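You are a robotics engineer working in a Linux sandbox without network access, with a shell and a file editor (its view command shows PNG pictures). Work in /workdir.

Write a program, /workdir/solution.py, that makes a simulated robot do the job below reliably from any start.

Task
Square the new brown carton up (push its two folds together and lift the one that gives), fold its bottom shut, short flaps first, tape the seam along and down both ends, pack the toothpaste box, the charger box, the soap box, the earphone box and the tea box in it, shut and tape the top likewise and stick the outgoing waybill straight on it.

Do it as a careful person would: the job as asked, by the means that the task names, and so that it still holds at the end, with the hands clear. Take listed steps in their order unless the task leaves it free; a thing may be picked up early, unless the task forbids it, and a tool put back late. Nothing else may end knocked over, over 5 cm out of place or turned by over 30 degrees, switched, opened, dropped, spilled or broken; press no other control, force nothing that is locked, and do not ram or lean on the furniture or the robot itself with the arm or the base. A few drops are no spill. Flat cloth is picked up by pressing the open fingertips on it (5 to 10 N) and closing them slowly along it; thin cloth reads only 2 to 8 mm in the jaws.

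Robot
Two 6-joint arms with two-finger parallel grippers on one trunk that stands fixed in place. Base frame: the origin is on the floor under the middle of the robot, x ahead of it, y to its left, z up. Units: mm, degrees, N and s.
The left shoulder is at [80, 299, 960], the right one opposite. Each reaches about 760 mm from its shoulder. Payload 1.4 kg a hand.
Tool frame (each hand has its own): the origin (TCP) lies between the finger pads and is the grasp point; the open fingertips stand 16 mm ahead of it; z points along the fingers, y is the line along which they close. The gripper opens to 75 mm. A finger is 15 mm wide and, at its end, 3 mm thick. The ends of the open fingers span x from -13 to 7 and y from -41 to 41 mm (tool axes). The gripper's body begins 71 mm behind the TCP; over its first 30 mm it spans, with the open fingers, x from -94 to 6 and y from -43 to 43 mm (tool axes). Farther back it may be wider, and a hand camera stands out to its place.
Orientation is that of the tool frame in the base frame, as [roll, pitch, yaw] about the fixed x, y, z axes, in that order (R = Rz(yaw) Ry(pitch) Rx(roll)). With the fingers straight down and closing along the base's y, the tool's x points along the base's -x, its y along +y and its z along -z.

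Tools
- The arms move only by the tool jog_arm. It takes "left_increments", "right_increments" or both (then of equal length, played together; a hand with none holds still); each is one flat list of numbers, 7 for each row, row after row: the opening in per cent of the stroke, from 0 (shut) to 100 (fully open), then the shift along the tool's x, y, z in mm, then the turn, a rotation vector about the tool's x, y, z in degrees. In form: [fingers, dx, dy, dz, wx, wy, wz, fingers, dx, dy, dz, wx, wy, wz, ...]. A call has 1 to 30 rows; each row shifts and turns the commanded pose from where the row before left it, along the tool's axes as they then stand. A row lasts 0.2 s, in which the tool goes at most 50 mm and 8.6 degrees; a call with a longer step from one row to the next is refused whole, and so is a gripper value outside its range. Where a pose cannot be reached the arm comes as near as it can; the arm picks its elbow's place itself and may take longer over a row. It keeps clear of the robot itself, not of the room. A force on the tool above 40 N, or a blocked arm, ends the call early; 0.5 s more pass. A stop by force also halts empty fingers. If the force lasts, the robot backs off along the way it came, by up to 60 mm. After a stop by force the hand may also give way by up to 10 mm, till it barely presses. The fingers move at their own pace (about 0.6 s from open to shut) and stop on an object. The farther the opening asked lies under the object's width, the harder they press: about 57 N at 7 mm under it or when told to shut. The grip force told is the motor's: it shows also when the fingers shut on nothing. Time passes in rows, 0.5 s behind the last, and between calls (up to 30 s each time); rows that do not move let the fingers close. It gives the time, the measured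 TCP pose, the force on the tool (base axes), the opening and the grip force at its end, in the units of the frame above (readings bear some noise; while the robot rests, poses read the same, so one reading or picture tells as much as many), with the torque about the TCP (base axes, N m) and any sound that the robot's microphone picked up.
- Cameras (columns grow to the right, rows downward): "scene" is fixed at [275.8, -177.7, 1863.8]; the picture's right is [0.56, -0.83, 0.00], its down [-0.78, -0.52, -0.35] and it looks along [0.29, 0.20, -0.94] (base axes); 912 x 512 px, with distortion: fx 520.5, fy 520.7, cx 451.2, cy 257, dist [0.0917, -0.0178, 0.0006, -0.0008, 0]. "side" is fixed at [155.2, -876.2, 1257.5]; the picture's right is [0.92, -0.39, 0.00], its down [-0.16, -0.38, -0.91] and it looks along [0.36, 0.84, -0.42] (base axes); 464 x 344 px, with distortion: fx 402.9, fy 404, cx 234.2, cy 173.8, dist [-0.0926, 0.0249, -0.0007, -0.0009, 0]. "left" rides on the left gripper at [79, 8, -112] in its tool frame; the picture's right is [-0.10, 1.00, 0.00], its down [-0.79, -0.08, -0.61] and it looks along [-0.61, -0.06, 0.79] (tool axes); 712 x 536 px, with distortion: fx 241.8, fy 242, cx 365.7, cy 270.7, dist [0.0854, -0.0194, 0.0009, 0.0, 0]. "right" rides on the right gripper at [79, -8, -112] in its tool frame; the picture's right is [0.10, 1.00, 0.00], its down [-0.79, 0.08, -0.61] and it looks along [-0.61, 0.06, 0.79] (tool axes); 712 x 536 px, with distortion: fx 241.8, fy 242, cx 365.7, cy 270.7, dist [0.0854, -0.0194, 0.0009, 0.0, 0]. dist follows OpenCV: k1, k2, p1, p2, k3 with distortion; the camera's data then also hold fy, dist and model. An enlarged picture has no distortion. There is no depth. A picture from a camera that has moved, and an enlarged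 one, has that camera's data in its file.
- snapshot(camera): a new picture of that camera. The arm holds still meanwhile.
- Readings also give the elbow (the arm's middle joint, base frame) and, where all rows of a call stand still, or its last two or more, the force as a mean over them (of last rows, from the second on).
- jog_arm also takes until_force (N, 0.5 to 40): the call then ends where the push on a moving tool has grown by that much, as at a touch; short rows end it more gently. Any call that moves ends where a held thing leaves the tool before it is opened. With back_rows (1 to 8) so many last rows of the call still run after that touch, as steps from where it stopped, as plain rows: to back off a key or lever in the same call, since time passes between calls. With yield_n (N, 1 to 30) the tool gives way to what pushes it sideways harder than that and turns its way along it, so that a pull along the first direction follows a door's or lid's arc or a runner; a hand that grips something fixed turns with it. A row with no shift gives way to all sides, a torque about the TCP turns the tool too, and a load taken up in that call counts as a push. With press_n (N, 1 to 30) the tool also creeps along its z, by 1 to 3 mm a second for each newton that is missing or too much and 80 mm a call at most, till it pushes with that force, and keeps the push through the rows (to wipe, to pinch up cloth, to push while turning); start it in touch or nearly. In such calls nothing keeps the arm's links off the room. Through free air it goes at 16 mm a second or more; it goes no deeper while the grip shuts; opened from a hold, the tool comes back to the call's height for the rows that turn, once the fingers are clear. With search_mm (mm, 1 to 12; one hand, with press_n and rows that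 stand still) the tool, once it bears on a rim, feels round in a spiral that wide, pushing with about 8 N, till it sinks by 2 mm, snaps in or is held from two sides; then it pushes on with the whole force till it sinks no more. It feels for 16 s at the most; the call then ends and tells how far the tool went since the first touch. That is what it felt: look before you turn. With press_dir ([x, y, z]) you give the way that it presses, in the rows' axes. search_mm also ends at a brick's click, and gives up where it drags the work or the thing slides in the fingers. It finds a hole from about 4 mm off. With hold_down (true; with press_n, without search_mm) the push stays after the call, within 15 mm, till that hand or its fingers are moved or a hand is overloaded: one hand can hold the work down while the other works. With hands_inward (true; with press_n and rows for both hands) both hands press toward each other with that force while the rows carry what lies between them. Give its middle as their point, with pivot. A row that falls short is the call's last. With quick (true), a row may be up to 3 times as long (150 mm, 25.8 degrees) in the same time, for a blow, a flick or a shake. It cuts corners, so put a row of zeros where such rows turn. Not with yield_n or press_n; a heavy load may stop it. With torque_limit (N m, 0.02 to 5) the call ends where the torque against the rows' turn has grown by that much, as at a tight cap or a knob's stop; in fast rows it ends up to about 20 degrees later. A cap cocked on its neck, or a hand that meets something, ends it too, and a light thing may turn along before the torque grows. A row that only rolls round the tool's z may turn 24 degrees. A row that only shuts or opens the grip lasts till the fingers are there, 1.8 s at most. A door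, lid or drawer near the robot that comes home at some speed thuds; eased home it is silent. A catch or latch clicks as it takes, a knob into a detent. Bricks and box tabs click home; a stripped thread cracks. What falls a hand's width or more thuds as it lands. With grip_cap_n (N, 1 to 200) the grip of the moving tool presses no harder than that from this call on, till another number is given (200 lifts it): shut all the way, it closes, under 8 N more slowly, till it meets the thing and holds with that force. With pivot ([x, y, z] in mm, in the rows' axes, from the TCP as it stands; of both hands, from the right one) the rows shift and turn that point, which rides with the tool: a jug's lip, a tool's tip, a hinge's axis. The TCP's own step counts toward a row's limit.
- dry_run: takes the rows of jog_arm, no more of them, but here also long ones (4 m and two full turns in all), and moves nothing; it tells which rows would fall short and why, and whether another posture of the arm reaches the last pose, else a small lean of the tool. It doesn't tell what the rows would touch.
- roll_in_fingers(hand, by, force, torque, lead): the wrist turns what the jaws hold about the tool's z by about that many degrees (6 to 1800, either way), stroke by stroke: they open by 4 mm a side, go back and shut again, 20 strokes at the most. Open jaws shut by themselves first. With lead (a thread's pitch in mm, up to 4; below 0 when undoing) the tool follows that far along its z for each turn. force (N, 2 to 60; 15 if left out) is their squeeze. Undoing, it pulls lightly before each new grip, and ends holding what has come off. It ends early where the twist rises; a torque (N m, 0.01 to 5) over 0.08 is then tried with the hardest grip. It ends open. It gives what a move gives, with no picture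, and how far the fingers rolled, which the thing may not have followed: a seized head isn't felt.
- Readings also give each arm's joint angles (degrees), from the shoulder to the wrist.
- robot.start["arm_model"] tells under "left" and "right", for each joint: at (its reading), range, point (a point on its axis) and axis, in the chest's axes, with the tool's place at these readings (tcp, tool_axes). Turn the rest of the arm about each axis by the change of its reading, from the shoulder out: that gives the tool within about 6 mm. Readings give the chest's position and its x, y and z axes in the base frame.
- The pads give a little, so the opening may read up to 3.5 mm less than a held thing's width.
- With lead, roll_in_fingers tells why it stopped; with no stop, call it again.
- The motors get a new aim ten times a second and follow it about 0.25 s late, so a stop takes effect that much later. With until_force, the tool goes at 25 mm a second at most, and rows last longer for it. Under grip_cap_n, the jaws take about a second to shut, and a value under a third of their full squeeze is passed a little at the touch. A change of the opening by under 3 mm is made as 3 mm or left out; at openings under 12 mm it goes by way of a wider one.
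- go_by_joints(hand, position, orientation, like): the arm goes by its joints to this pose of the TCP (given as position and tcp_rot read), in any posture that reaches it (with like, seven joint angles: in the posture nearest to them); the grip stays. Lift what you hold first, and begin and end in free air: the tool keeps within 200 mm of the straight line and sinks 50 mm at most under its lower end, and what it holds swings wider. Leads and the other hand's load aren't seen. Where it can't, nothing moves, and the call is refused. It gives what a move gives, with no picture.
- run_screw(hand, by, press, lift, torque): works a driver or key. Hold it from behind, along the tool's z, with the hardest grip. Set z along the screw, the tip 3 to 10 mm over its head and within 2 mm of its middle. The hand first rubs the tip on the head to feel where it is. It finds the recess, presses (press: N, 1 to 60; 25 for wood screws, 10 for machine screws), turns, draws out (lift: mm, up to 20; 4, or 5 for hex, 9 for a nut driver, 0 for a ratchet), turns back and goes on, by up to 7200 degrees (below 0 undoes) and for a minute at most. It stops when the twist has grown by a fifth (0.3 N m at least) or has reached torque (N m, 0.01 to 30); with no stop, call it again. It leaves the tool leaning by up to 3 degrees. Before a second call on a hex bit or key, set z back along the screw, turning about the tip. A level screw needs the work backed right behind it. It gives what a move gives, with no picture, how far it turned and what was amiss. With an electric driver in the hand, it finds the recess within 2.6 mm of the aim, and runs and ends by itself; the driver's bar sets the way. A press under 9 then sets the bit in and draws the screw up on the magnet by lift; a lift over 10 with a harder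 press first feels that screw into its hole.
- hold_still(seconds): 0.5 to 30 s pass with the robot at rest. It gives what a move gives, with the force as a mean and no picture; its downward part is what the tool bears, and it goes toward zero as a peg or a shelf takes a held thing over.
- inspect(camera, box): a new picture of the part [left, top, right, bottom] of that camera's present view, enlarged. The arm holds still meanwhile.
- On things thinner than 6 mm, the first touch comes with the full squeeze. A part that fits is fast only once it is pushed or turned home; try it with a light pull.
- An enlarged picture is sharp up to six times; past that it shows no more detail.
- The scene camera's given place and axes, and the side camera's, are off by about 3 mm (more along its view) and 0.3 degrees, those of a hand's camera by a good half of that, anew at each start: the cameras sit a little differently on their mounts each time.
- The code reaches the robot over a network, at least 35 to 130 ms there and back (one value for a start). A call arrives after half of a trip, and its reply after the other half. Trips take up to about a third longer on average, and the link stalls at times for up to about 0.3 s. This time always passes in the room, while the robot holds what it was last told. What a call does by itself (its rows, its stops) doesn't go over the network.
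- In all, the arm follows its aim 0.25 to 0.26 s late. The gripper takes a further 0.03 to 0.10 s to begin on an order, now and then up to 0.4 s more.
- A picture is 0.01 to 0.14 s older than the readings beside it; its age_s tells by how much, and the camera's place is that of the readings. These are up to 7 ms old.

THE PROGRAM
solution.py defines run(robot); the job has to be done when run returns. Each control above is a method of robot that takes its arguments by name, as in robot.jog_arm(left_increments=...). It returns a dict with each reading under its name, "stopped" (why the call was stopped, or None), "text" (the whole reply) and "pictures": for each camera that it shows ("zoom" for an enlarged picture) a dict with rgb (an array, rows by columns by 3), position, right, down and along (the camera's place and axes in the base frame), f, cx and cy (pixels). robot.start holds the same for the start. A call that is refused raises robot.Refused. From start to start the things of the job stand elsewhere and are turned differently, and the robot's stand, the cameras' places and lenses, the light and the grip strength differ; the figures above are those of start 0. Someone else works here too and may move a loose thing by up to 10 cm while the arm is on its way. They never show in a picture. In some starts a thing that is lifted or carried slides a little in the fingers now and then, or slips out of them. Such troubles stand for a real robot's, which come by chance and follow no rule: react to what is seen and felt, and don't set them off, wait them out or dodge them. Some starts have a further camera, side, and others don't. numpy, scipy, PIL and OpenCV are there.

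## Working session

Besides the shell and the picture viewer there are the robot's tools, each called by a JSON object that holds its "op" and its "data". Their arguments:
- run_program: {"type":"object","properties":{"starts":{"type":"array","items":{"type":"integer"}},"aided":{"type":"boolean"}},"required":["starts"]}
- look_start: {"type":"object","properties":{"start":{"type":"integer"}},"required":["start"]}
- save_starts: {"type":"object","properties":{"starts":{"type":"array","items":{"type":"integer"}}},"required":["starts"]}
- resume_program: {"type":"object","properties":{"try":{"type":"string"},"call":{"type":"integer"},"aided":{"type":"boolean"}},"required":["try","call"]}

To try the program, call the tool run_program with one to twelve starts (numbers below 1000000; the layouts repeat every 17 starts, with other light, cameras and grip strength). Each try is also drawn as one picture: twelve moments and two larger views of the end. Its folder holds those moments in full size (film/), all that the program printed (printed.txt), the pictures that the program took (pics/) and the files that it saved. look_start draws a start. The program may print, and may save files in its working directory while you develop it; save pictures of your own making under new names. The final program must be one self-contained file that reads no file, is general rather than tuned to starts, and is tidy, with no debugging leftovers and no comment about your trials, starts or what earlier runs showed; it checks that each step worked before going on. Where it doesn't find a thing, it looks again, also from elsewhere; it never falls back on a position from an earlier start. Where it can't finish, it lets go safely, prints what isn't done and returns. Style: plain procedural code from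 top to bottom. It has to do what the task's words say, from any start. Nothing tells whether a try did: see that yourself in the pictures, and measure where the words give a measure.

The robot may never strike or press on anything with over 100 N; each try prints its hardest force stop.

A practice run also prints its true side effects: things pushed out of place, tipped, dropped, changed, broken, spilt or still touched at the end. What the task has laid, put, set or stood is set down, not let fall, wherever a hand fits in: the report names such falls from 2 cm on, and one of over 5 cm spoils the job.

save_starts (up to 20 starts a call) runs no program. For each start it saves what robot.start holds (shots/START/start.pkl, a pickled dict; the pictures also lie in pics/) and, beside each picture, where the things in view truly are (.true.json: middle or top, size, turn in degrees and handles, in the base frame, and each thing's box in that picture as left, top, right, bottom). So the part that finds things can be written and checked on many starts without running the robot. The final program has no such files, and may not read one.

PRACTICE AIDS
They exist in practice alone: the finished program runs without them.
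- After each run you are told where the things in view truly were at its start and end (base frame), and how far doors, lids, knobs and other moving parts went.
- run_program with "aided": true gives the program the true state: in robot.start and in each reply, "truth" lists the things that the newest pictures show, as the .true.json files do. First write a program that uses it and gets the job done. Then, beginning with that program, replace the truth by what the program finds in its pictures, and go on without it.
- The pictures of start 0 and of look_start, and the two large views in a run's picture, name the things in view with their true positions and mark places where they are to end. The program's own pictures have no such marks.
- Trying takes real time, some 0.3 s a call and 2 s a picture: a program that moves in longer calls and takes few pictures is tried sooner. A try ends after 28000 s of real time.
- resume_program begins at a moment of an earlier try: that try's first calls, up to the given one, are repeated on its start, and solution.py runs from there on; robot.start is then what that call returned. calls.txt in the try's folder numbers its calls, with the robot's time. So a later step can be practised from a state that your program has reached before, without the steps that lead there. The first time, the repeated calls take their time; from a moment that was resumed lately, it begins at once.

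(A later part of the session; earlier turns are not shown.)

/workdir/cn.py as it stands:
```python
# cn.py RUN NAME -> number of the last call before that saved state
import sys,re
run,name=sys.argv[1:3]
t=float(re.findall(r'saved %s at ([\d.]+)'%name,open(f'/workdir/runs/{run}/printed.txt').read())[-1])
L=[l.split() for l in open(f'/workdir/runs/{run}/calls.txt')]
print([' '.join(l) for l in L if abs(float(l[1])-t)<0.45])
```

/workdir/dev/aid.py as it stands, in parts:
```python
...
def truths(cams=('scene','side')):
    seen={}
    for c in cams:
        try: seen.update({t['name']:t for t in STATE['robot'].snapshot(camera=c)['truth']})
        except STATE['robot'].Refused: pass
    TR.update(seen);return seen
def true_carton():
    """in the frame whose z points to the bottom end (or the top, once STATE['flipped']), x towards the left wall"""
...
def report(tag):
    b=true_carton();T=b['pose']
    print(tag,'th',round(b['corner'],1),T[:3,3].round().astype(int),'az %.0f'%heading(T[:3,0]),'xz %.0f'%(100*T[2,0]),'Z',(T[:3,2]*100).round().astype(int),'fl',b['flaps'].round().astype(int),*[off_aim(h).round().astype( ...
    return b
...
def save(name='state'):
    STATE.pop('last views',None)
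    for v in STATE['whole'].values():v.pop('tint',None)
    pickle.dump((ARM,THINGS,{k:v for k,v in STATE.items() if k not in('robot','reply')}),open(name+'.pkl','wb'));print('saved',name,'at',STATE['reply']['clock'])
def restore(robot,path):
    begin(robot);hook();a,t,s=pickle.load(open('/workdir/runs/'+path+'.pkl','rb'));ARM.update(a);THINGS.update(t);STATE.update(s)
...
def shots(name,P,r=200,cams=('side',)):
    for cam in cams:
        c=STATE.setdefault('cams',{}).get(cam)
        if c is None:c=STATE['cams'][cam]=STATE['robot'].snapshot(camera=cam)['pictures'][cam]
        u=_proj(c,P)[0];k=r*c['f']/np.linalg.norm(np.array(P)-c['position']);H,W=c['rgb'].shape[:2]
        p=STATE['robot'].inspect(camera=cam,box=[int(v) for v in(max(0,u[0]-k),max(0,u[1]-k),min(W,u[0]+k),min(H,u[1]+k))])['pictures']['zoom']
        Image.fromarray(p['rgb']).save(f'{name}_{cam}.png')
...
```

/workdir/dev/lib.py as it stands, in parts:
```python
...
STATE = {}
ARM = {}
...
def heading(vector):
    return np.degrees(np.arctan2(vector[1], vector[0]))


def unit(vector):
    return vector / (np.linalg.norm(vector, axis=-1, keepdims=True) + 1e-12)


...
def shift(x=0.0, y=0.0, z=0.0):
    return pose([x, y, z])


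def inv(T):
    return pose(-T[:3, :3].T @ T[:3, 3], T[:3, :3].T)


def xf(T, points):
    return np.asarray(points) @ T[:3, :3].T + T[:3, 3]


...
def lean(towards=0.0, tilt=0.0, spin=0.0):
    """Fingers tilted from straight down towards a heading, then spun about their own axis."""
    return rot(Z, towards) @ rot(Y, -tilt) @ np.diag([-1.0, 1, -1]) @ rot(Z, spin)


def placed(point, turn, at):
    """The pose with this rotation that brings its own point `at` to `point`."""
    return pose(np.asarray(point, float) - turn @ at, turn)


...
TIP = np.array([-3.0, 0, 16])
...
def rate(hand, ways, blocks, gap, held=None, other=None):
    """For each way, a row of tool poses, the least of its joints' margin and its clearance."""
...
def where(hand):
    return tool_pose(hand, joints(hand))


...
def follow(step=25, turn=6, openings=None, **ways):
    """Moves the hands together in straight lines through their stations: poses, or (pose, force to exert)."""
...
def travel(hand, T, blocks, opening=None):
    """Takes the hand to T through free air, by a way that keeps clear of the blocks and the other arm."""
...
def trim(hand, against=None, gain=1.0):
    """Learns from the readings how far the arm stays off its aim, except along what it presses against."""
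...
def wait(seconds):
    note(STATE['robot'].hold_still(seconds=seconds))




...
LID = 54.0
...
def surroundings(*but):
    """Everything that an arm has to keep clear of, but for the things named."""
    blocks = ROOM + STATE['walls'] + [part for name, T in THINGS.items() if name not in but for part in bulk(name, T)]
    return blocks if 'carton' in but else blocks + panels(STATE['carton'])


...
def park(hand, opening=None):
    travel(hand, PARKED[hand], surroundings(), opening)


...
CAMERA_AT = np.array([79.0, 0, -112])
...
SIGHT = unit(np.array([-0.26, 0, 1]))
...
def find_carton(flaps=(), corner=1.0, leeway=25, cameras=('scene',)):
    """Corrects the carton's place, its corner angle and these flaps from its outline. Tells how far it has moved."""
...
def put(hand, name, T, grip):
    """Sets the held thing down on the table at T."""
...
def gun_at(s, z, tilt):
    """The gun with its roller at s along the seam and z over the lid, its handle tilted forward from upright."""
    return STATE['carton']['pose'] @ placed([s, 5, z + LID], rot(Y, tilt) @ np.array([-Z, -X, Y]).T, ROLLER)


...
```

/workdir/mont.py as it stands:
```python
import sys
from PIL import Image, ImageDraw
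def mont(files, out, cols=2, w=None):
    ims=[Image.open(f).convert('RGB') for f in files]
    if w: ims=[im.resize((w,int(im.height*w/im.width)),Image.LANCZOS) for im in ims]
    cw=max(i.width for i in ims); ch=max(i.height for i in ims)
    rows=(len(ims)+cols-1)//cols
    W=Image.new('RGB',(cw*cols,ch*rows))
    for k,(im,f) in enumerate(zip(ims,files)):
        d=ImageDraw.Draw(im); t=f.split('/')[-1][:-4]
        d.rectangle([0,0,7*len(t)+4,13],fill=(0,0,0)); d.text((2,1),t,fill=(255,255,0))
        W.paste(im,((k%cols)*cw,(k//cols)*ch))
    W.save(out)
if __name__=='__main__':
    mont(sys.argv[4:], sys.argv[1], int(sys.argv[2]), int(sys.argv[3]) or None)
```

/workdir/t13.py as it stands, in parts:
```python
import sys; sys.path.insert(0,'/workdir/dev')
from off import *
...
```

```bash
cd /workdir; cat src/g_open.py src/h_flaps.py
```

```text
# ---------------------------------------------------------------- handling the carton

SEAM = 108.0


def left_fold():
    """On the table under the lying carton's left fold: y points along the long walls, away from the carton."""
    box = STATE['carton']
    return pose(box['pose'][:3, 3] * [1, 1, 0] + TABLE * Z, rot(Z, seam_heading(box) - 90)) @ shift(0, (LENGTH + WIDTH * cos(box['corner'])) / 2)


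def at_left_fold(F, pitch, aside, slide, up, roll=35):
    return F @ placed([aside, -slide, up], rot(Y, -pitch) @ rot(X, -roll) @ lean(), TIP - 3 * Y)


def slide_flat_carton():
    """Slides the flat carton under two fingertips to where both arms are strong, square to the robot."""
    box = STATE['carton']
    now = np.r_[box['pose'][:2, 3], seam_heading(box)]
    best = np.array([max(375, STATE['front'] + 90), 20, 90])
    sites = [np.array([x, y, seam]) for x in best[0] + np.arange(-45, 61, 15) for y in now[1] + np.arange(-30, 31, 10) for seam in (83, 90, 97)]

    def sheet(site):
        return [block([*site[:2], TABLE], site[2], [374, 252, 10])]

    site = choose('lay the carton', sites, [50 + min(20, room_for(sheet(site))) + min(0, room_for(sheet((site + now) / 2)))
                                            - np.abs(site - best) @ [0.3, 0.1, 1] for site in sites])
    if np.abs(site - now) @ [1, 1, 3] < 25:
        return
    frames = [pose([*at[:2], TABLE + 9], rot(Z, at[2] - 90)) for at in np.linspace(now, site, 3)]
    options = [(pitch, ahead) for pitch in (0, 10, 20, 30) for ahead in (-30, 0, 30)]

    def pressing(hand, pitch, ahead):
        return [placed(xf(F, [ahead, 115 * SIDE[hand], 0]), lean(0, pitch), TIP) for F in frames]

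    ways = {hand: pressing(hand, *choose('press on the carton', options, rate(hand, [pressing(hand, *o) for o in options], surroundings('carton'), 0)))
            for hand in HANDS}
    bring({hand: shift(z=25) @ ways[hand][0] for hand in HANDS}, 0)
    if carton_moved():
        return slide_flat_carton()
    pull = {hand: 2 * unit(ways[hand][-1][:3, 3] - ways[hand][0][:3, 3]) for hand in HANDS}
    follow(10, **{hand: [way[0], (way[0], -6 * Z)] + [(T, pull[hand] - 6 * Z) for T in way[1:]] + [way[-1], shift(z=45) @ way[-1]]
                  for hand, way in ways.items()})
    STATE['carton'] = flat_carton(*site)
    find_carton(corner=0.1)
    report('slid')


def push_folds_together(force, roll):
    """Squeezes the flat carton between the shut fingers and lifts it until it gives. Tells whether it did."""
    F = left_fold()
    along, free = F[:3, 1], surroundings('carton')

    def right_at(pitch, aside, slide, angle, up=0):
        place = [aside, -slide - LENGTH - 3 - WIDTH * cos(angle), 140 * sin(angle) + up]
        return F @ placed(place, rot(Y, -pitch) @ rot(X, 3 + angle / 6) @ lean(), TIP + 3 * Y)

    options = [(pitch, aside) for pitch in (0, 8, 16, 24, 32) for aside in (0, -15, 15)]
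    cost = np.array([pitch / 4 + abs(aside) / 5 for pitch, aside in options])
    low = choose('reach the left fold', options, np.minimum(15, rate(
        'left', [[at_left_fold(F, *o, slide, 0) for slide in (-10, 60)] for o in options], free, 0) + 12) - cost + 12)
    high = choose('reach the right fold', options, np.minimum(15, rate(
        'right', [[right_at(*o, 8, 0), right_at(*o, 60, 100)] for o in options], free, 0) + 6) - cost + 12)

    def left(slide, up, push=None, down=0):
        T = at_left_fold(F, *low, slide, up, roll)
        return T if push is None else (T, -push * along - down * Z)

    def right(slide, angle, up, push=None, down=0):
        T = right_at(*high, slide, angle, up)
        return T if push is None else (T, push * along - down * Z)

    def width():
        return (xf(where('left'), TIP) - xf(where('right'), TIP)) @ along

    bring({'left': left(-10, 22), 'right': right(8, 0, 22)}, 0)
    if carton_moved():
        return False
    follow(6, left=[left(-8, 0), left(-8, 3, 0, 4), left(0, 3, 6, 4)], right=[right(7, 0, -4), right(7, 0, 0, 0, 3), right(0, 0, 0, 6, 4)])
    follow(10, left=left(0, 3, force, 4), right=right(0, 0, 0, min(force, 17), 0.6 * force))
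    flat = width()
    follow(6, left=left(0, 28, force), right=right(0, 0, 0, min(force, 17), 0.6 * force))
    report('left up')
    follow(8, left=[left(0, 28, force), left(0, 8, 15)], right=[right(0, 6, 6, min(force, 18)), right(0, 22, 4, 15)])
    report('right up %.0f' % (flat - width()))
    gave = flat - width() > 8
    if gave:
        stations = [(32, 10), (45, 7), (62, 6), (80, 5), (95, 5)]
        follow(10, left=[left(0, 4, push, 1) for _, push in stations], right=[right(0, angle, 0, push) for angle, push in stations])
        follow(12, left=[left(0, 16, 5), left(60, 16, 5)], right=[right(0, 95, 0, 5), right(60, 95, 0, 5)])
        report('open')
        follow(12, left=[left(60, 16, 2), left(55, 16), left(40, 20), left(20, 45)],
               right=[right(60, 75, 0, 2), right(60, 55, 0), right(60, 30, 0), right(85, 30, 45)])
        STATE['carton'] = set_down({**STATE['carton'], 'corner': 45}, xf(F, [0, -60 - (LENGTH + WIDTH * cos(45)) / 2, 0]), STATE['carton']['pose'][:3, :3])
    else:
        follow(10, left=[left(0, 3, 4, 2), left(-10, 15)], right=[right(0, 0, 0, 4, 2), right(10, 0, 15)])
    return gave


def bend_past_square():
    """Takes the raised fold between the open fingers and bends the walls well past square, since they spring back."""
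    F, box = left_fold(), STATE['carton']
    along, free, corner = F[:3, 1], surroundings('carton'), box['corner']

    def right_at(pitch, angle, up=0, back=0):
        place = [0, -back - LENGTH - 3 - WIDTH * cos(angle), 138 * sin(angle) - 1 + up]
        return F @ placed(place, rot(Y, -pitch) @ rot(X, 24) @ lean(), TIP - 20 * Y)

    pitches = [0, 8, 16, 24, 32]
    low = choose('reach the left fold', pitches, rate('left', [[at_left_fold(F, p, 0, -12, 0)] for p in pitches], free, 0) + 10)
    high = choose('reach the right fold', pitches, rate('right', [[right_at(p, a) for a in (corner, 90, 135)] for p in pitches], free, 40))
    bring({'left': at_left_fold(F, low, 0, -14, 22), 'right': right_at(high, corner, 30, 10)}, {'left': 0, 'right': 53})
    follow(10, left=at_left_fold(F, low, 0, -10, 0), right=right_at(high, corner, 0, 8))
    angles = np.linspace(corner, 100, 4)
    follow(10, left=[(at_left_fold(F, low, 0, 0, 2), -4 * along - 3 * Z)],
           right=[(right_at(high, angle), 3 * along - np.clip(angle - 55, 0, 42) / 6 * Z) for angle in angles])
    report('square')
    follow(20, left=[at_left_fold(F, low, 0, -20, 8), at_left_fold(F, low, 0, -70, 70)])
    STATE['carton'] = set_down({**box, 'corner': 125}, xf(F, [0, -70, 0]), box['pose'][:3, :3])
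    park('left')
    follow(10, right=[(right_at(high, angle), -3 * Z) for angle in (110, 120, 130, 138)])
    report('over')
    wait(10)
    follow(10, right=[right_at(high, angle, 5) for angle in (125, 110, 95, 80)] + [right_at(high, 80, 50)])
    STATE['carton'] = set_down({**box, 'corner': 85}, xf(F, [0, -116, 0]), box['pose'][:3, :3])
    park('right')


def square_up():
    slide_flat_carton()
    for force, roll in ((21, 38), (23, 35), (23, 41), (26, 38), (26, 32), (28, 40), (28, 35)):
        if push_folds_together(force, roll):
            find_carton(corner=30)
            report('rests')
            if STATE['carton']['corner'] > 20:
                break
    else:
        fail('the carton does not open')
    bend_past_square()
    find_carton(corner=15)
    report('squared')


def work_site():
    return np.array([max(390, STATE['front'] + 95), -20, SEAM])


def moved(box, site, share, roll, lift):
    """The carton when it has gone this share of the way to a site, rolled about its length and lifted."""
    now = np.r_[box['pose'][:2, 3], seam_heading(box)]
    x, y, seam = now + (site - now) * share
    return set_down(box, (x, y), rot(Z, seam) @ rot(X, roll) @ rot(Z, -now[2]) @ box['pose'][:3, :3], lift)


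def stand_up():
    """Pinches the upper flap of the lying carton and stands it up at the work site, with that end on top."""
    box, site = STATE['carton'], work_site()
    way = [moved(box, site, *step) for step in ((0, 0, 0), (0, 12, 6), (0.2, 25, 22), (0.5, 45, 22), (1, 72, 14), (1, 80, 0), (1, 90, 0))]
    bends = (-16, -6, 0, 0, 0, 7, 17)

    def pinching(slant, flip, aside):
        grip = pose([aside, BOARD / 2, 52], rot(Y, slant) @ axes(-Z, flip * Y))
        poses = [b['pose'] @ flap_frame(3, bend, b['corner']) @ grip for b, bend in zip(way, bends)]
        poses[0][:3, 3] = (box['pose'] @ flap_frame(3, box['flaps'][3], box['corner']) @ grip)[:3, 3]
        return [poses[0] @ shift(z=-60)] + poses + [pose(poses[-1][:3, 3] + 62 * Z, rot(way[-1]['pose'][:3, 0], -12) @ poses[-1][:3, :3])]

    options = [(slant, flip, aside) for slant in range(-15, 61, 15) for flip in (1, -1) for aside in (-75, -50, -25, 0)]
    scores = rate('right', [pinching(*o) for o in options], surroundings('carton'), 37)
    poses = pinching(*choose('pinch the flap', options, np.minimum(scores, 20) + [o[2] / 15 for o in options]))
    travel('right', poses[0], surroundings(), 50)
    settle('right')
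    if carton_moved():
        return stand_up()
    follow(15, right=poses[1])
    fingers(5, right=0)
    report('pinched %.1f' % finger_gap('right'))
    follow(12, 4, right=poses[2:6])
    report('up')
    follow(8, 3, right=poses[6:8])
    report('down')
    fingers(4, right=25)
    follow(15, openings={'right': 70}, right=poses[8])
    STATE['carton'] = way[-1]
    park('right')
    find_carton(range(4), corner=4)
    report('stands')


def carry(spot, seam, roll=0, corner=None):
    """Takes the carton between both hands by its short walls, and sets it down turned and rolled about its length."""
    box = STATE['carton']
    T, start = box['pose'], seam_heading(box)
    tilt = rot(Z, -start) @ T[:3, :3]
    corner = corner or box['corner']

    def at(t, lift):
        bent = {**box, 'corner': box['corner'] * (1 - t) + corner * t}
        return set_down(bent, T[:2, 3] * (1 - t) + np.array(spot) * t, rot(Z, start + (seam - start) * t) @ rot(X, roll * t) @ tilt, lift)

    lift = 35 if roll else 18
    way = [box] + [at(t, lift) for t in np.linspace(0, 1, 7 if roll else 3)] + [at(1, -3)]
    walls, grips = {}, {}
    options = [(slant, turn, flip) for slant in (20, 30, 40, 50) for turn in range(0, 360, 15) for flip in (1, -1)]

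    def grip(slant, turn, flip):
        towards = rot(Y, turn) @ X
        return on_face(np.eye(4), axes(towards * sin(slant) - Y * cos(slant), flip * np.cross(Y, towards)), (0, 0), 55)

    for k, hand in enumerate(HANDS):
        walls[hand] = np.array([b['pose'] @ wall_frame(k, b['corner']) for b in way])
        ways = np.array([walls[hand] @ grip(*option) for option in options])
        scores = np.minimum(rate(hand, ways, surroundings('carton'), 55), rate(hand, ways[:, :1], panels(box), 55))
        grips[hand] = grip(*choose('take the carton by its ends', options, scores))

    def off(k, gap):
        return {hand: walls[hand][k] @ shift(0, gap) @ grips[hand] for hand in HANDS}

    def pressed(ks, force):
        return {hand: [(walls[hand][k] @ grips[hand], -force * walls[hand][k][:3, 1]) for k in ks] for hand in HANDS}

    bring(off(0, 22), 73)
    report('near')
    follow(6, **off(0, -2))
    report('touch')
    follow(8, **pressed([0], 10))
    report('squeezed')
    for k in range(1, len(way) - 1):
        follow(12, 4, **pressed([k], 10))
        report('carried')
    follow(6, **pressed([-1], 10))
    report('down')
    follow(8, **off(-1, 25))
    STATE['carton'] = at(1, 0)
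    for hand in HANDS:
        park(hand)
    find_carton(corner=5)
    report('stands')


# ---------------------------------------------------------------- folding the flaps

SHORT_FOLDS = [(0, 0), (15, 4), (35, 7), (65, 8), (90, 8), (108, 8), (122, 8)]
LONG_FOLDS = [(0, 0), (12, 6), (30, 9), (55, 9), (75, 10), (90, 13)]


def with_folds(box, flaps, fold):
    folds = box['flaps'].copy()
    folds[list(flaps)] = fold
    return {**box, 'flaps': folds}


def on_flap(k, turn, fold, force=0, reach=54, aside=0):
    """The station at which the shut fingers push on a flap that is folded thus."""
    box = STATE['carton']
    frame = box['pose'] @ flap_frame(k, fold, box['corner'])
    return on_face(frame, turn, (aside, reach)), -force * frame[:3, 1]


def best_pair(what, ways, scores, gap):
    """Of each hand's ways, the two that score best together without the hands meeting."""
    rights = np.argsort(-scores['right'])[:40]
    pairs, joint = [], []
    for left in np.argsort(-scores['left'])[:12]:
        other = as_obstacle('left', posture('left', ways['left'][left]), gap)
        apart = rate('right', ways['right'][rights], [], gap, None, other) + 10
        pairs += [(left, right) for right in rights]
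        joint += list(np.minimum(np.minimum(apart, scores['right'][rights]), scores['left'][left]) + 0.1 * scores['left'][left])
    return dict(zip(HANDS, choose(what, pairs, joint)))


def folding_turns(flaps, turns, folds, aside=0, blocks=()):
    """How each hand is best turned to take its flap through these angles."""
    ways = {hand: np.array([[on_flap(flaps[hand], turn, fold, aside=aside * SIDE[hand])[0] for fold in folds] for turn in turns[hand]])
            for hand in HANDS}
    states = [surroundings('carton') + panels(with_folds(STATE['carton'], flaps.values(), max(fold, 0))) for fold in folds]
    scores = {hand: np.min([rate(hand, ways[hand][:, k:k + 1], state, 0) for k, state in enumerate(states)], 0) for hand in HANDS}
    scores['left'] = np.minimum(scores['left'], rate('left', ways['left'][:, 2:3], blocks, 0) + 10)
    return {hand: turns[hand][k] for hand, k in best_pair('fold the flaps', ways, scores, 0).items()}


def off_flap(k, turn, last, aside=0):
    """The stations by which the fingers let a flap spring back and leave it."""
    return [on_flap(k, turn, last - 20, 4, aside=aside), on_flap(k, turn, 0.55 * last, aside=aside),
            shift(z=35) @ on_flap(k, turn, 0.3 * last, aside=aside)[0]]


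def fold_short_flaps(packed):
    """Bends both short flaps far in, so that they stay down. In the packed carton the left one cannot be: it is held."""
    box, seam, aside = STATE['carton'], seam_heading(STATE['carton']), 25 * packed
    turns = {hand: [lean(seam + 180 * (hand == 'left') + off, tilt, spin) for off in range(-60, 61, 15) for tilt in (15, 25, 35, 45)
                    for spin in range(-60, 61, 20)] for hand in HANDS}
    sweep = [panels(with_folds(box, [2], fold))[6] for fold in (30, 60, 90)] * packed
    turn = folding_turns({'left': 0, 'right': 1}, turns, (-22, 40, 90, 145), aside, sweep)
    ways = {hand: [on_flap(k, turn[hand], *station, aside=aside * SIDE[hand]) for station in [(-22, 0)] + SHORT_FOLDS] for k, hand in enumerate(HANDS)}
    bring({hand: way[0][0] for hand, way in ways.items()}, 0)
    if carton_moved():
        return fold_short_flaps(packed)
    if packed:
        ways['left'][-2:] = [on_flap(0, turn['left'], 98, 11, aside=aside)]
    follow(10, **ways)
    report('short')
    wait(12)
    follow(12, **{hand: off_flap(k, turn[hand], 122, aside * SIDE[hand]) for k, hand in enumerate(HANDS) if k or not packed})
    STATE['carton'] = with_folds(box, (0, 1), 90)
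    if not packed:
        for hand in HANDS:
            park(hand)
        find_carton((2, 3), corner=4)
    report('short rest')


def fold_long_flaps(packed):
    """Folds the near long flap and then the far one; the other hand keeps the light carton from sliding."""
    box, seam = STATE['carton'], seam_heading(STATE['carton'])
    near = box['pose'][:3, 1]
    turns = {hand: [lean(seam + 90 * SIDE[hand] + off, tilt, spin) for off in range(-90, 91, 15) for tilt in (30, 40, 50, 60)
                    for spin in range(-60, 61, 30)] for hand in HANDS}
    turn = folding_turns({'left': 3, 'right': 2}, turns, (-20, 40, 90))
    if packed:
        travel('right', on_flap(2, turn['right'], -20)[0], surroundings(), 0)
        settle('right')
        anchor = [(ARM['left']['aim'], 0.5 * force * cos(fold) * near - 13 * Z) for fold, force in LONG_FOLDS]
    else:
        bring({'left': on_flap(3, turn['left'], -20)[0], 'right': on_flap(2, turn['right'], -20)[0]}, 0)
        if carton_moved():
            return fold_long_flaps(packed)
        anchor = [on_flap(3, turn['left'], 0, force * cos(fold), 16) for fold, force in LONG_FOLDS]
    for a, station in zip(anchor, LONG_FOLDS):
        follow(10, left=a, right=on_flap(2, turn['right'], *station))
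        report('near %d' % station[0])
    STATE['carton'] = with_folds(box, [2], 90)
    if packed:
        follow(15, left=[ARM['left']['aim'], shift(z=60) @ ARM['left']['aim']])
        travel('left', on_flap(3, turn['left'], -20)[0], surroundings())
    else:
        follow(15, left=[shift(*-12 * near) @ ARM['left']['aim'], on_flap(3, turn['left'], -15)])
    settle('left')
    for fold, force in LONG_FOLDS:
        follow(10, left=on_flap(3, turn['left'], fold, force), right=(ARM['right']['aim'], -0.7 * force * cos(fold) * near - 15 * Z))
        report('far %d' % fold)
    wait(10)
    follow(12, left=off_flap(3, turn['left'], 90), right=off_flap(2, turn['right'], 90))
    STATE['carton'] = with_folds(box, (2, 3), 53)
    for hand in HANDS:
        park(hand)
    find_carton((2, 3), corner=4)
    report('long rest')
```

```bash
cd /workdir; cat > solution.py <<'E'
import sys; sys.path.insert(0,'/workdir/dev')
from aid import *
def run(robot):
    restore(robot,'066_start9/state');grip,stand=STATE['gun'];C=STATE['carton']['pose']
    STATE['carton']['pose']=C@shift(-29)
    follow(12,right=shift(z=60)@ARM['right']['aim'])
    ARM['right']['point']=TIP
    put('right','gun',stand,grip)
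    park('right');park('left')
    find_carton(leeway=50,corner=3);report('found');save()
    C=STATE['carton']['pose']
    for hand,s in (('left',1),('right',-1)):
        target=xf(C,[112*s,0,20])
        turns=[lean(heading(-s*C[:3,0])+o,t,sp) for o in range(-60,61,15) for t in (30,40,50,60,70) for sp in range(-180,180,30)]
        poses=np.array([placed(target-d*R@SIGHT,R,CAMERA_AT) for R in turns for d in (200,240)])
        sc=rate(hand,poses[:,None],surroundings(),75)
        good=np.minimum(sc,10)+20*((poses[:,:3,:3]@SIGHT)@(-s*C[:3,0]))
        k=np.argmax(good);print(hand,sc[k],good[k])
        travel(hand,poses[k],surroundings(),100);wait(.6)
        shots(hand,target,110,(hand,));park(hand)
    for t in truths().values():
        if 'tape' in t['name']:print(t)
E
```

```text
(no output)
```

{"op": "resume_program", "data": {"try": "066_start9", "call": 392, "aided": true}}

```text
start 9: the program ran to its end; ended at 554 s after 27 calls; force stops 0; side effects: none; picture: runs/067_start9/film.png
truly, at the start (base frame, mm): new brown carton middle [302.0, 110.0, 752.0], turned -77.0 degrees; toothpaste box middle [207.0, 385.0, 767.0], turned 70.0 degrees; new brown carton inside top [259.0, 100.0, 828.0], turned -77.0 degrees; charger box middle [523.0, 171.0, 767.0], turned -101.0 degrees; soap box middle [308.0, 459.0, 765.0], turned -104.0 degrees; earphone box middle [311.0, 332.0, 764.0], turned 179.0 degrees; tea box middle [420.0, 348.0, 770.0], turned 105.0 degrees; outgoing waybill middle [217.0, -445.0, 825.0], turned -86.0 degrees; new brown carton back bottom flap middle [249.0, -56.0, 761.0], turned to 0.0 degrees (shut 90.0, open 0.0); new brown carton back wall middle [335.0, -36.0, 761.0], turned to 178.0 degrees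 (shut 90.0, open 0.0); new brown carton right bottom flap middle [260.0, -89.0, 754.0], turned to -0.0 degrees (shut 90.0, open 0.0); new brown carton right wall middle [343.0, -71.0, 754.0], turned to 2.0 degrees (shut 90.0, open 0.0); new brown carton back top flap middle [422.0, -17.0, 761.0], turned to 0.0 degrees (shut 90.0, open 0.0); new brown carton front bottom flap middle [216.0, 90.0, 752.0], turned to 0.0 degrees (shut 90.0, open 0.0); new brown carton right top flap middle [426.0, -52.0, 754.0], turned to -0.0 degrees (shut 90.0, open 0.0); new brown carton left bottom flap middle [212.0, 126.0, 758.0], turned to 0.0 degrees (shut 90.0, open 0.0)
truly, at the end (base frame, mm): new brown carton middle [343.0, -61.0, 876.0], turned -65.0 degrees; toothpaste box middle [207.0, 385.0, 767.0], turned 70.0 degrees; new brown carton inside top [413.0, -29.0, 921.0], turned -65.0 degrees; charger box middle [523.0, 171.0, 767.0], turned -101.0 degrees; soap box middle [308.0, 459.0, 765.0], turned -104.0 degrees; earphone box middle [311.0, 332.0, 764.0], turned 179.0 degrees; tea box middle [420.0, 348.0, 770.0], turned 105.0 degrees; outgoing waybill middle [217.0, -445.0, 825.0], turned -86.0 degrees; label feeder middle [253.0, -442.0, 787.0], turned -86.0 degrees; new brown carton front bottom flap middle [378.0, -45.0, 927.0], turned to 90.5 degrees (shut 90.0, open 0.0); new brown carton left wall middle [367.0, 70.0, 876.0], turned to 87.9 degrees (shut 90.0, open 0.0); new brown carton right bottom flap middle [446.0, -97.0, 922.0], turned to 92.3 degrees (shut 90.0, open 0.0); new brown carton right wall middle [461.0, -133.0, 876.0], turned to 87.9 degrees (shut 90.0, open 0.0); blue tape gun middle [436.0, -343.0, 779.0], turned 61.0 degrees; new brown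 carton left bottom flap middle [382.0, 35.0, 918.0], turned to 97.9 degrees (shut 90.0, open 0.0); door lever middle [-11.0, 572.0, 1021.0], turned to -0.0 degrees (shut 0.0, open 40.0)
truly, parts that move: new brown carton back bottom flap turns from 90 (shut) to 0 (open) degrees: 0 at the start, 0 to 90.3 on the way, 90.3 at the end; new brown carton back wall turns from 90 (shut) to 0 (open) degrees: 178 at the start, 92.1 to 178 on the way, 92.1 at the end; new brown carton right bottom flap turns from 90 (shut) to 0 (open) degrees: -0 at the start, -0 to 92.5 on the way, 92.3 at the end; new brown carton right wall turns from 90 (shut) to 0 (open) degrees: 2 at the start, 2 to 87.9 on the way, 87.9 at the end; new brown carton back top flap turns from 90 (shut) to 0 (open) degrees: 0 at the start, 0 to 0 on the way, 0 at the end; new brown carton front bottom flap turns from 90 (shut) to 0 (open) degrees: 0 at the start, 0 to 90.6 on the way, 90.5 at the end; new brown carton right top flap turns from 90 (shut) to 0 (open) degrees: -0 at the start, -0 to -0 on the way, 0 at the end; new brown carton left bottom flap turns from 90 (shut) to 0 (open) degrees: 0 at the start, 0 to 97.9 on the way, 97.9 at the end
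cut short: ["right hand out of reach, approached as far as the arm can: row 1 (row 1: the arm can't take that pose from this posture; short by 0.0 mm and 3.0 degrees)"]
  found [405.9 -37.8 115.   87.2] 160 0.76
found th 87.9 [414 -31 875] az 115 xz -0 Z [  0   0 100] fl [98 92 90 90  1  0  0  0] [-2 -3 -1] [-13   4 -10] give 3 13
saved state at 533.6
left 17.740119143468462 29.910390278094678
right 18.105860187232295 27.242903780092703
{'name': 'blue tape gun', 'centre': [436.0, -343.0, 779.0], 'size': [307.0, 125.0, 58.0], 'yaw': 61.0, 'tilt': 0, 'foot_top_z': [750.0, 808.0], 'handles': [[405.0, -433.0, 779.0]]}
```

```bash
cd /workdir; python3 mont.py view/m.png 2 700 runs/067_start9/left_left.png runs/067_start9/right_right.png; python3 cn.py 067_start9 state
```

```text
['404 533.6 s jog_arm', '405 533.7 s inspect', '406 534.0 s snapshot']
```

View /workdir/view/m.png

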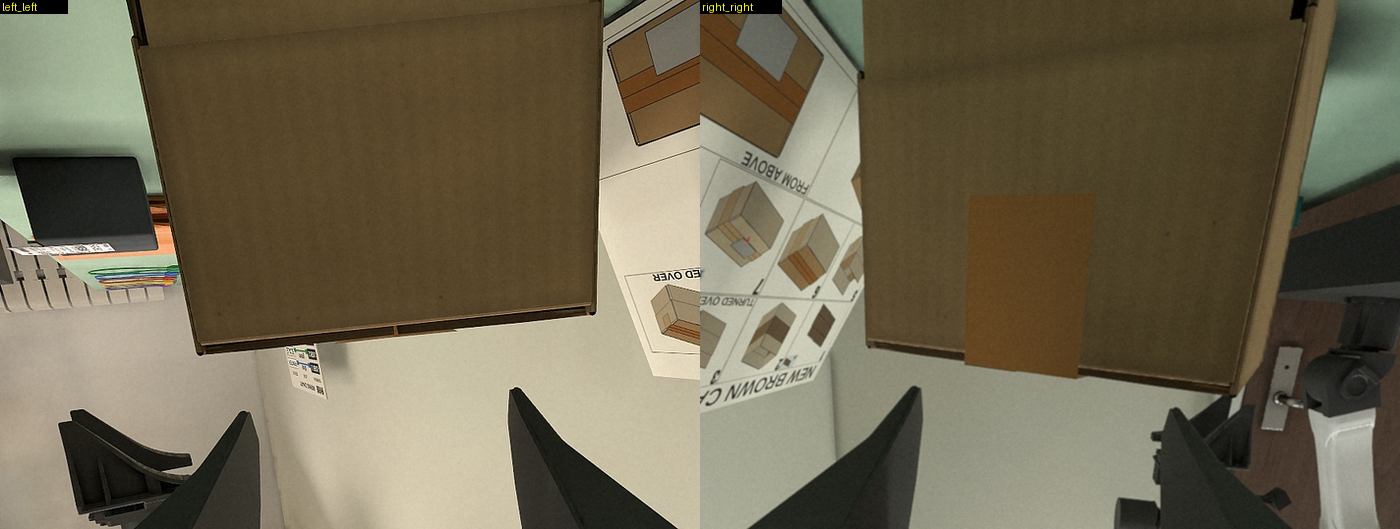

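```bash
cd /workdir; cat runs/065_start9/solution.py
```

```text
import sys; sys.path.insert(0,'/workdir/dev')
from aid import *
def run(robot):
    restore(robot,'062_start9/state');grip,stand=STATE['gun'];C=STATE['carton']['pose']
    def roll(s, z, tilt, inward=0, down=0, gain=0.7):
        force = C[:3, :3] @ [inward, 0, -down]
        follow(8, 3, right=(gun_at(s, z, tilt) @ grip, force))
        trim('right', unit(force) if force.any() else None, gain)
        G=inv(C) @ where('right');p = xf(G, ARM['right']['point'])-LID*Z;g=(G@inv(grip))[:3,0];h=list(STATE['heard']);STATE['heard'].clear()
        r=STATE['reply'];F=C[:3,:3].T@r['right_contact_force'];M=C[:3,:3].T@r['right_wrist_torque']
        b=true_carton()
        print(round(s),round(z),tilt,inward,down,'->',p.round(),'tilt %.0f'%np.degrees(np.arctan2(-g[0],-g[2])),'F',F.round(),M.round(1),'c',(C[:3,:3].T@(b['pose'][:3,3]-[402,-4,875])).round(),*h)
        return p[0],p[2]
    def pic(n):shots(n,xf(C,[120,0,50]),110,('scene',))
    top=10
    roll(110,top,52,0,5,0.5);roll(116,top,52,0,1,0.3)
    for s,z in((130,10),(142,2),(143,-12),(142,-26),(141,-40),(140,-52),(140,-55)):roll(s,z,54,0,0,0.5)
    pic('a');save('down')
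    for s in(135,130,126,122):roll(s,-55,54,0,0,0.3)
    pic('b');save()
```

```bash
cd /workdir; cat >> dev/aid.py <<'E'
def ends(tag='',hands=(('left',1),('right',-1))):
    C=STATE['carton']['pose']
    for hand,s in hands:
        target=xf(C,[112*s,0,20])
        turns=[lean(heading(-s*C[:3,0])+o,t,sp) for o in range(-60,61,15) for t in (30,40,50,60,70) for sp in range(-180,180,30)]
        poses=np.array([placed(target-d*R@SIGHT,R,CAMERA_AT) for R in turns for d in (200,240)])
        sc=rate(hand,poses[:,None],surroundings(),75)
        k=np.argmax(np.minimum(sc,10)+20*((poses[:,:3,:3]@SIGHT)@(-s*C[:3,0])))
        travel(hand,poses[k],surroundings(),100);wait(.6)
        shots(tag+'end',target,110,(hand,));park(hand)
E
cat > solution.py <<'E'
import sys; sys.path.insert(0,'/workdir/dev')
from aid import *
def run(robot):
    restore(robot,'062_start9/state');grip,stand=STATE['gun'];C=STATE['carton']['pose']
    def roll(s, z, tilt, inward=0, down=0, gain=0.7):
        force = C[:3, :3] @ [inward, 0, -down]
        follow(8, 3, right=(gun_at(s, z, tilt) @ grip, force))
        trim('right', unit(force) if force.any() else None, gain)
        G=inv(C) @ where('right');p = xf(G, ARM['right']['point'])-LID*Z;g=(G@inv(grip))[:3,0];h=list(STATE['heard']);STATE['heard'].clear()
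        b=true_carton()
        print(round(s),round(z),tilt,inward,down,'->',p.round(),'tilt %.0f'%np.degrees(np.arctan2(-g[0],-g[2])),'c',(C[:3,:3].T@(b['pose'][:3,3]-[402,-4,875])).round(),*h)
        return p[0],p[2]
    top=10
    roll(110,top,52,0,5,0.5);roll(116,top,52,0,1,0.3)
    for s,z in((130,10),(138,2),(138,-10),(131,-12),(125,-12),(122,-13),(119,-20),(116,-28),(113,-36),(110,-44),(107,-52),(104,-60)):roll(s,z,54,0,0,0.4)
    for t in(48,42,36,30):roll(104,-60,t,0,0,0.4)
    roll(140,-60,30);STATE['carton']['pose']=C@shift(-29)
    follow(12,right=shift(z=60)@ARM['right']['aim'])
    ARM['right']['point']=TIP
    put('right','gun',stand,grip)
    park('right');ends(hands=[('left',1)])
E
```

```text
(no output)
```

{"op": "resume_program", "data": {"try": "062_start9", "call": 328, "aided": true}}

```text
start 9: the program ran to its end; ended at 535 s after 72 calls; force stops 0; side effects: none; picture: runs/068_start9/film.png
truly, at the start (base frame, mm): new brown carton middle [302.0, 110.0, 752.0], turned -77.0 degrees; toothpaste box middle [207.0, 385.0, 767.0], turned 70.0 degrees; new brown carton inside top [259.0, 100.0, 828.0], turned -77.0 degrees; charger box middle [523.0, 171.0, 767.0], turned -101.0 degrees; soap box middle [308.0, 459.0, 765.0], turned -104.0 degrees; earphone box middle [311.0, 332.0, 764.0], turned 179.0 degrees; tea box middle [420.0, 348.0, 770.0], turned 105.0 degrees; outgoing waybill middle [217.0, -445.0, 825.0], turned -86.0 degrees; new brown carton back bottom flap middle [249.0, -56.0, 761.0], turned to 0.0 degrees (shut 90.0, open 0.0); new brown carton back wall middle [335.0, -36.0, 761.0], turned to 178.0 degrees (shut 90.0, open 0.0); new brown carton right bottom flap middle [260.0,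 -89.0, 754.0], turned to -0.0 degrees (shut 90.0, open 0.0); new brown carton right wall middle [343.0, -71.0, 754.0], turned to 2.0 degrees (shut 90.0, open 0.0); new brown carton back top flap middle [422.0, -17.0, 761.0], turned to 0.0 degrees (shut 90.0, open 0.0); new brown carton front bottom flap middle [216.0, 90.0, 752.0], turned to 0.0 degrees (shut 90.0, open 0.0); new brown carton right top flap middle [426.0, -52.0, 754.0], turned to -0.0 degrees (shut 90.0, open 0.0); new brown carton left bottom flap middle [212.0, 126.0, 758.0], turned to 0.0 degrees (shut 90.0, open 0.0)
truly, at the end (base frame, mm): new brown carton middle [346.0, -68.0, 876.0], turned -64.0 degrees; toothpaste box middle [207.0, 385.0, 767.0], turned 70.0 degrees; new brown carton inside top [415.0, -33.0, 921.0], turned -64.0 degrees; charger box middle [523.0, 171.0, 767.0], turned -101.0 degrees; soap box middle [308.0, 459.0, 765.0], turned -104.0 degrees; earphone box middle [311.0, 332.0, 764.0], turned 179.0 degrees; tea box middle [420.0, 348.0, 770.0], turned 105.0 degrees; outgoing waybill middle [217.0, -445.0, 825.0], turned -86.0 degrees; label feeder middle [253.0, -442.0, 787.0], turned -86.0 degrees; new brown carton front bottom flap middle [380.0, -51.0, 927.0], turned to 90.5 degrees (shut 90.0, open 0.0); new brown carton left wall middle [366.0, 64.0, 876.0], turned to 87.9 degrees (shut 90.0, open 0.0); new brown carton right bottom flap middle [450.0, -101.0, 922.0], turned to 92.1 degrees (shut 90.0, open 0.0); blue tape gun middle [429.0, -344.0, 779.0], turned 61.0 degrees; new brown carton right wall middle [465.0, -136.0, 876.0], turned to 87.9 degrees (shut 90.0, open 0.0); new brown carton left bottom flap middle [382.0, 30.0, 918.0], turned to 97.8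 degrees (shut 90.0, open 0.0); new brown carton front top flap middle [346.0, -68.0, 788.0], turned to -0.1 degrees (shut 90.0, open 0.0)
truly, parts that move: new brown carton back bottom flap turns from 90 (shut) to 0 (open) degrees: 0 at the start, 0 to 90.4 on the way, 90.2 at the end; new brown carton back wall turns from 90 (shut) to 0 (open) degrees: 178 at the start, 92.1 to 178 on the way, 92.1 at the end; new brown carton right bottom flap turns from 90 (shut) to 0 (open) degrees: -0 at the start, -0 to 92.7 on the way, 92.1 at the end; new brown carton right wall turns from 90 (shut) to 0 (open) degrees: 2 at the start, 2 to 87.9 on the way, 87.9 at the end; new brown carton back top flap turns from 90 (shut) to 0 (open) degrees: 0 at the start, 0 to 0 on the way, 0 at the end; new brown carton front bottom flap turns from 90 (shut) to 0 (open) degrees: 0 at the start, 0 to 90.6 on the way, 90.5 at the end; new brown carton right top flap turns from 90 (shut) to 0 (open) degrees: -0 at the start, -0 to -0 on the way, 0 at the end; new brown carton left bottom flap turns from 90 (shut) to 0 (open) degrees: 0 at the start, 0 to 98 on the way, 97.8 at the end
110 10 52 0 5 -> [110.   4.  11.] tilt 52 c [-0.  0.  0.] heard: rip
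116 10 52 0 1 -> [123.   4.   6.] tilt 51 c [-3.  0.  0.]
130 10 54 0 0 -> [141.   1.   8.] tilt 52 c [-3.  0.  0.]
138 2 54 0 0 -> [144.   2.  -0.] tilt 53 c [-3.  0.  0.]
138 -10 54 0 0 -> [144.   3.  -9.] tilt 52 c [-3.  0.  0.]
131 -12 54 0 0 -> [134.   4. -18.] tilt 54 c [-3.  0.  0.]
125 -12 54 0 0 -> [127.   4. -15.] tilt 54 c [-3.  0.  0.]
122 -13 54 0 0 -> [125.   4. -14.] tilt 54 c [-6.  0.  1.]
119 -20 54 0 0 -> [122.   4. -20.] tilt 54 c [-8.  1.  1.]
116 -28 54 0 0 -> [118.   4. -28.] tilt 54 c [-12.   1.   1.]
113 -36 54 0 0 -> [112.   4. -35.] tilt 54 c [-17.   1.   1.]
110 -44 54 0 0 -> [111.   4. -40.] tilt 53 c [-18.   1.   0.]
107 -52 54 0 0 -> [107.   5. -50.] tilt 54 c [-22.   1.   0.]
104 -60 54 0 0 -> [103.   4. -59.] tilt 54 c [-25.   1.   1.]
104 -60 48 0 0 -> [101.   5. -64.] tilt 49 c [-28.   1.   0.]
104 -60 42 0 0 -> [102.   7. -62.] tilt 42 c [-28.   1.   0.]
104 -60 36 0 0 -> [104.   6. -61.] tilt 36 c [-29.   1.   0.]
104 -60 30 0 0 -> [105.   6. -60.] tilt 30 c [-35.   0.   0.]
140 -60 30 0 0 -> [141.   4. -60.] tilt 29 c [-35.   0.   0.]
```

```bash
cd /workdir; ls runs/068_start9/film; python3 mont.py view/m.png 2 700 runs/068_start9/end_left.png runs/068_start9/film/*08*.png runs/068_start9/film/*09*.png runs/068_start9/film/*12*.png 2>&1 | tail -1
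```

```text
00_473s.png
01_478s.png
02_481s.png
03_483s.png
04_485s.png
05_488s.png
06_489s.png
07_491s.png
08_494s.png
09_497s.png
10_500s.png
11_535s.png
FileNotFoundError: [Errno 2] No such file or directory: 'runs/068_start9/film/*12*.png'
```

```bash
cd /workdir; python3 mont.py view/m.png 2 700 runs/068_start9/end_left.png runs/068_start9/film/07*.png runs/068_start9/film/10*.png runs/068_start9/film/11*.png
```

```text
(no output)
```

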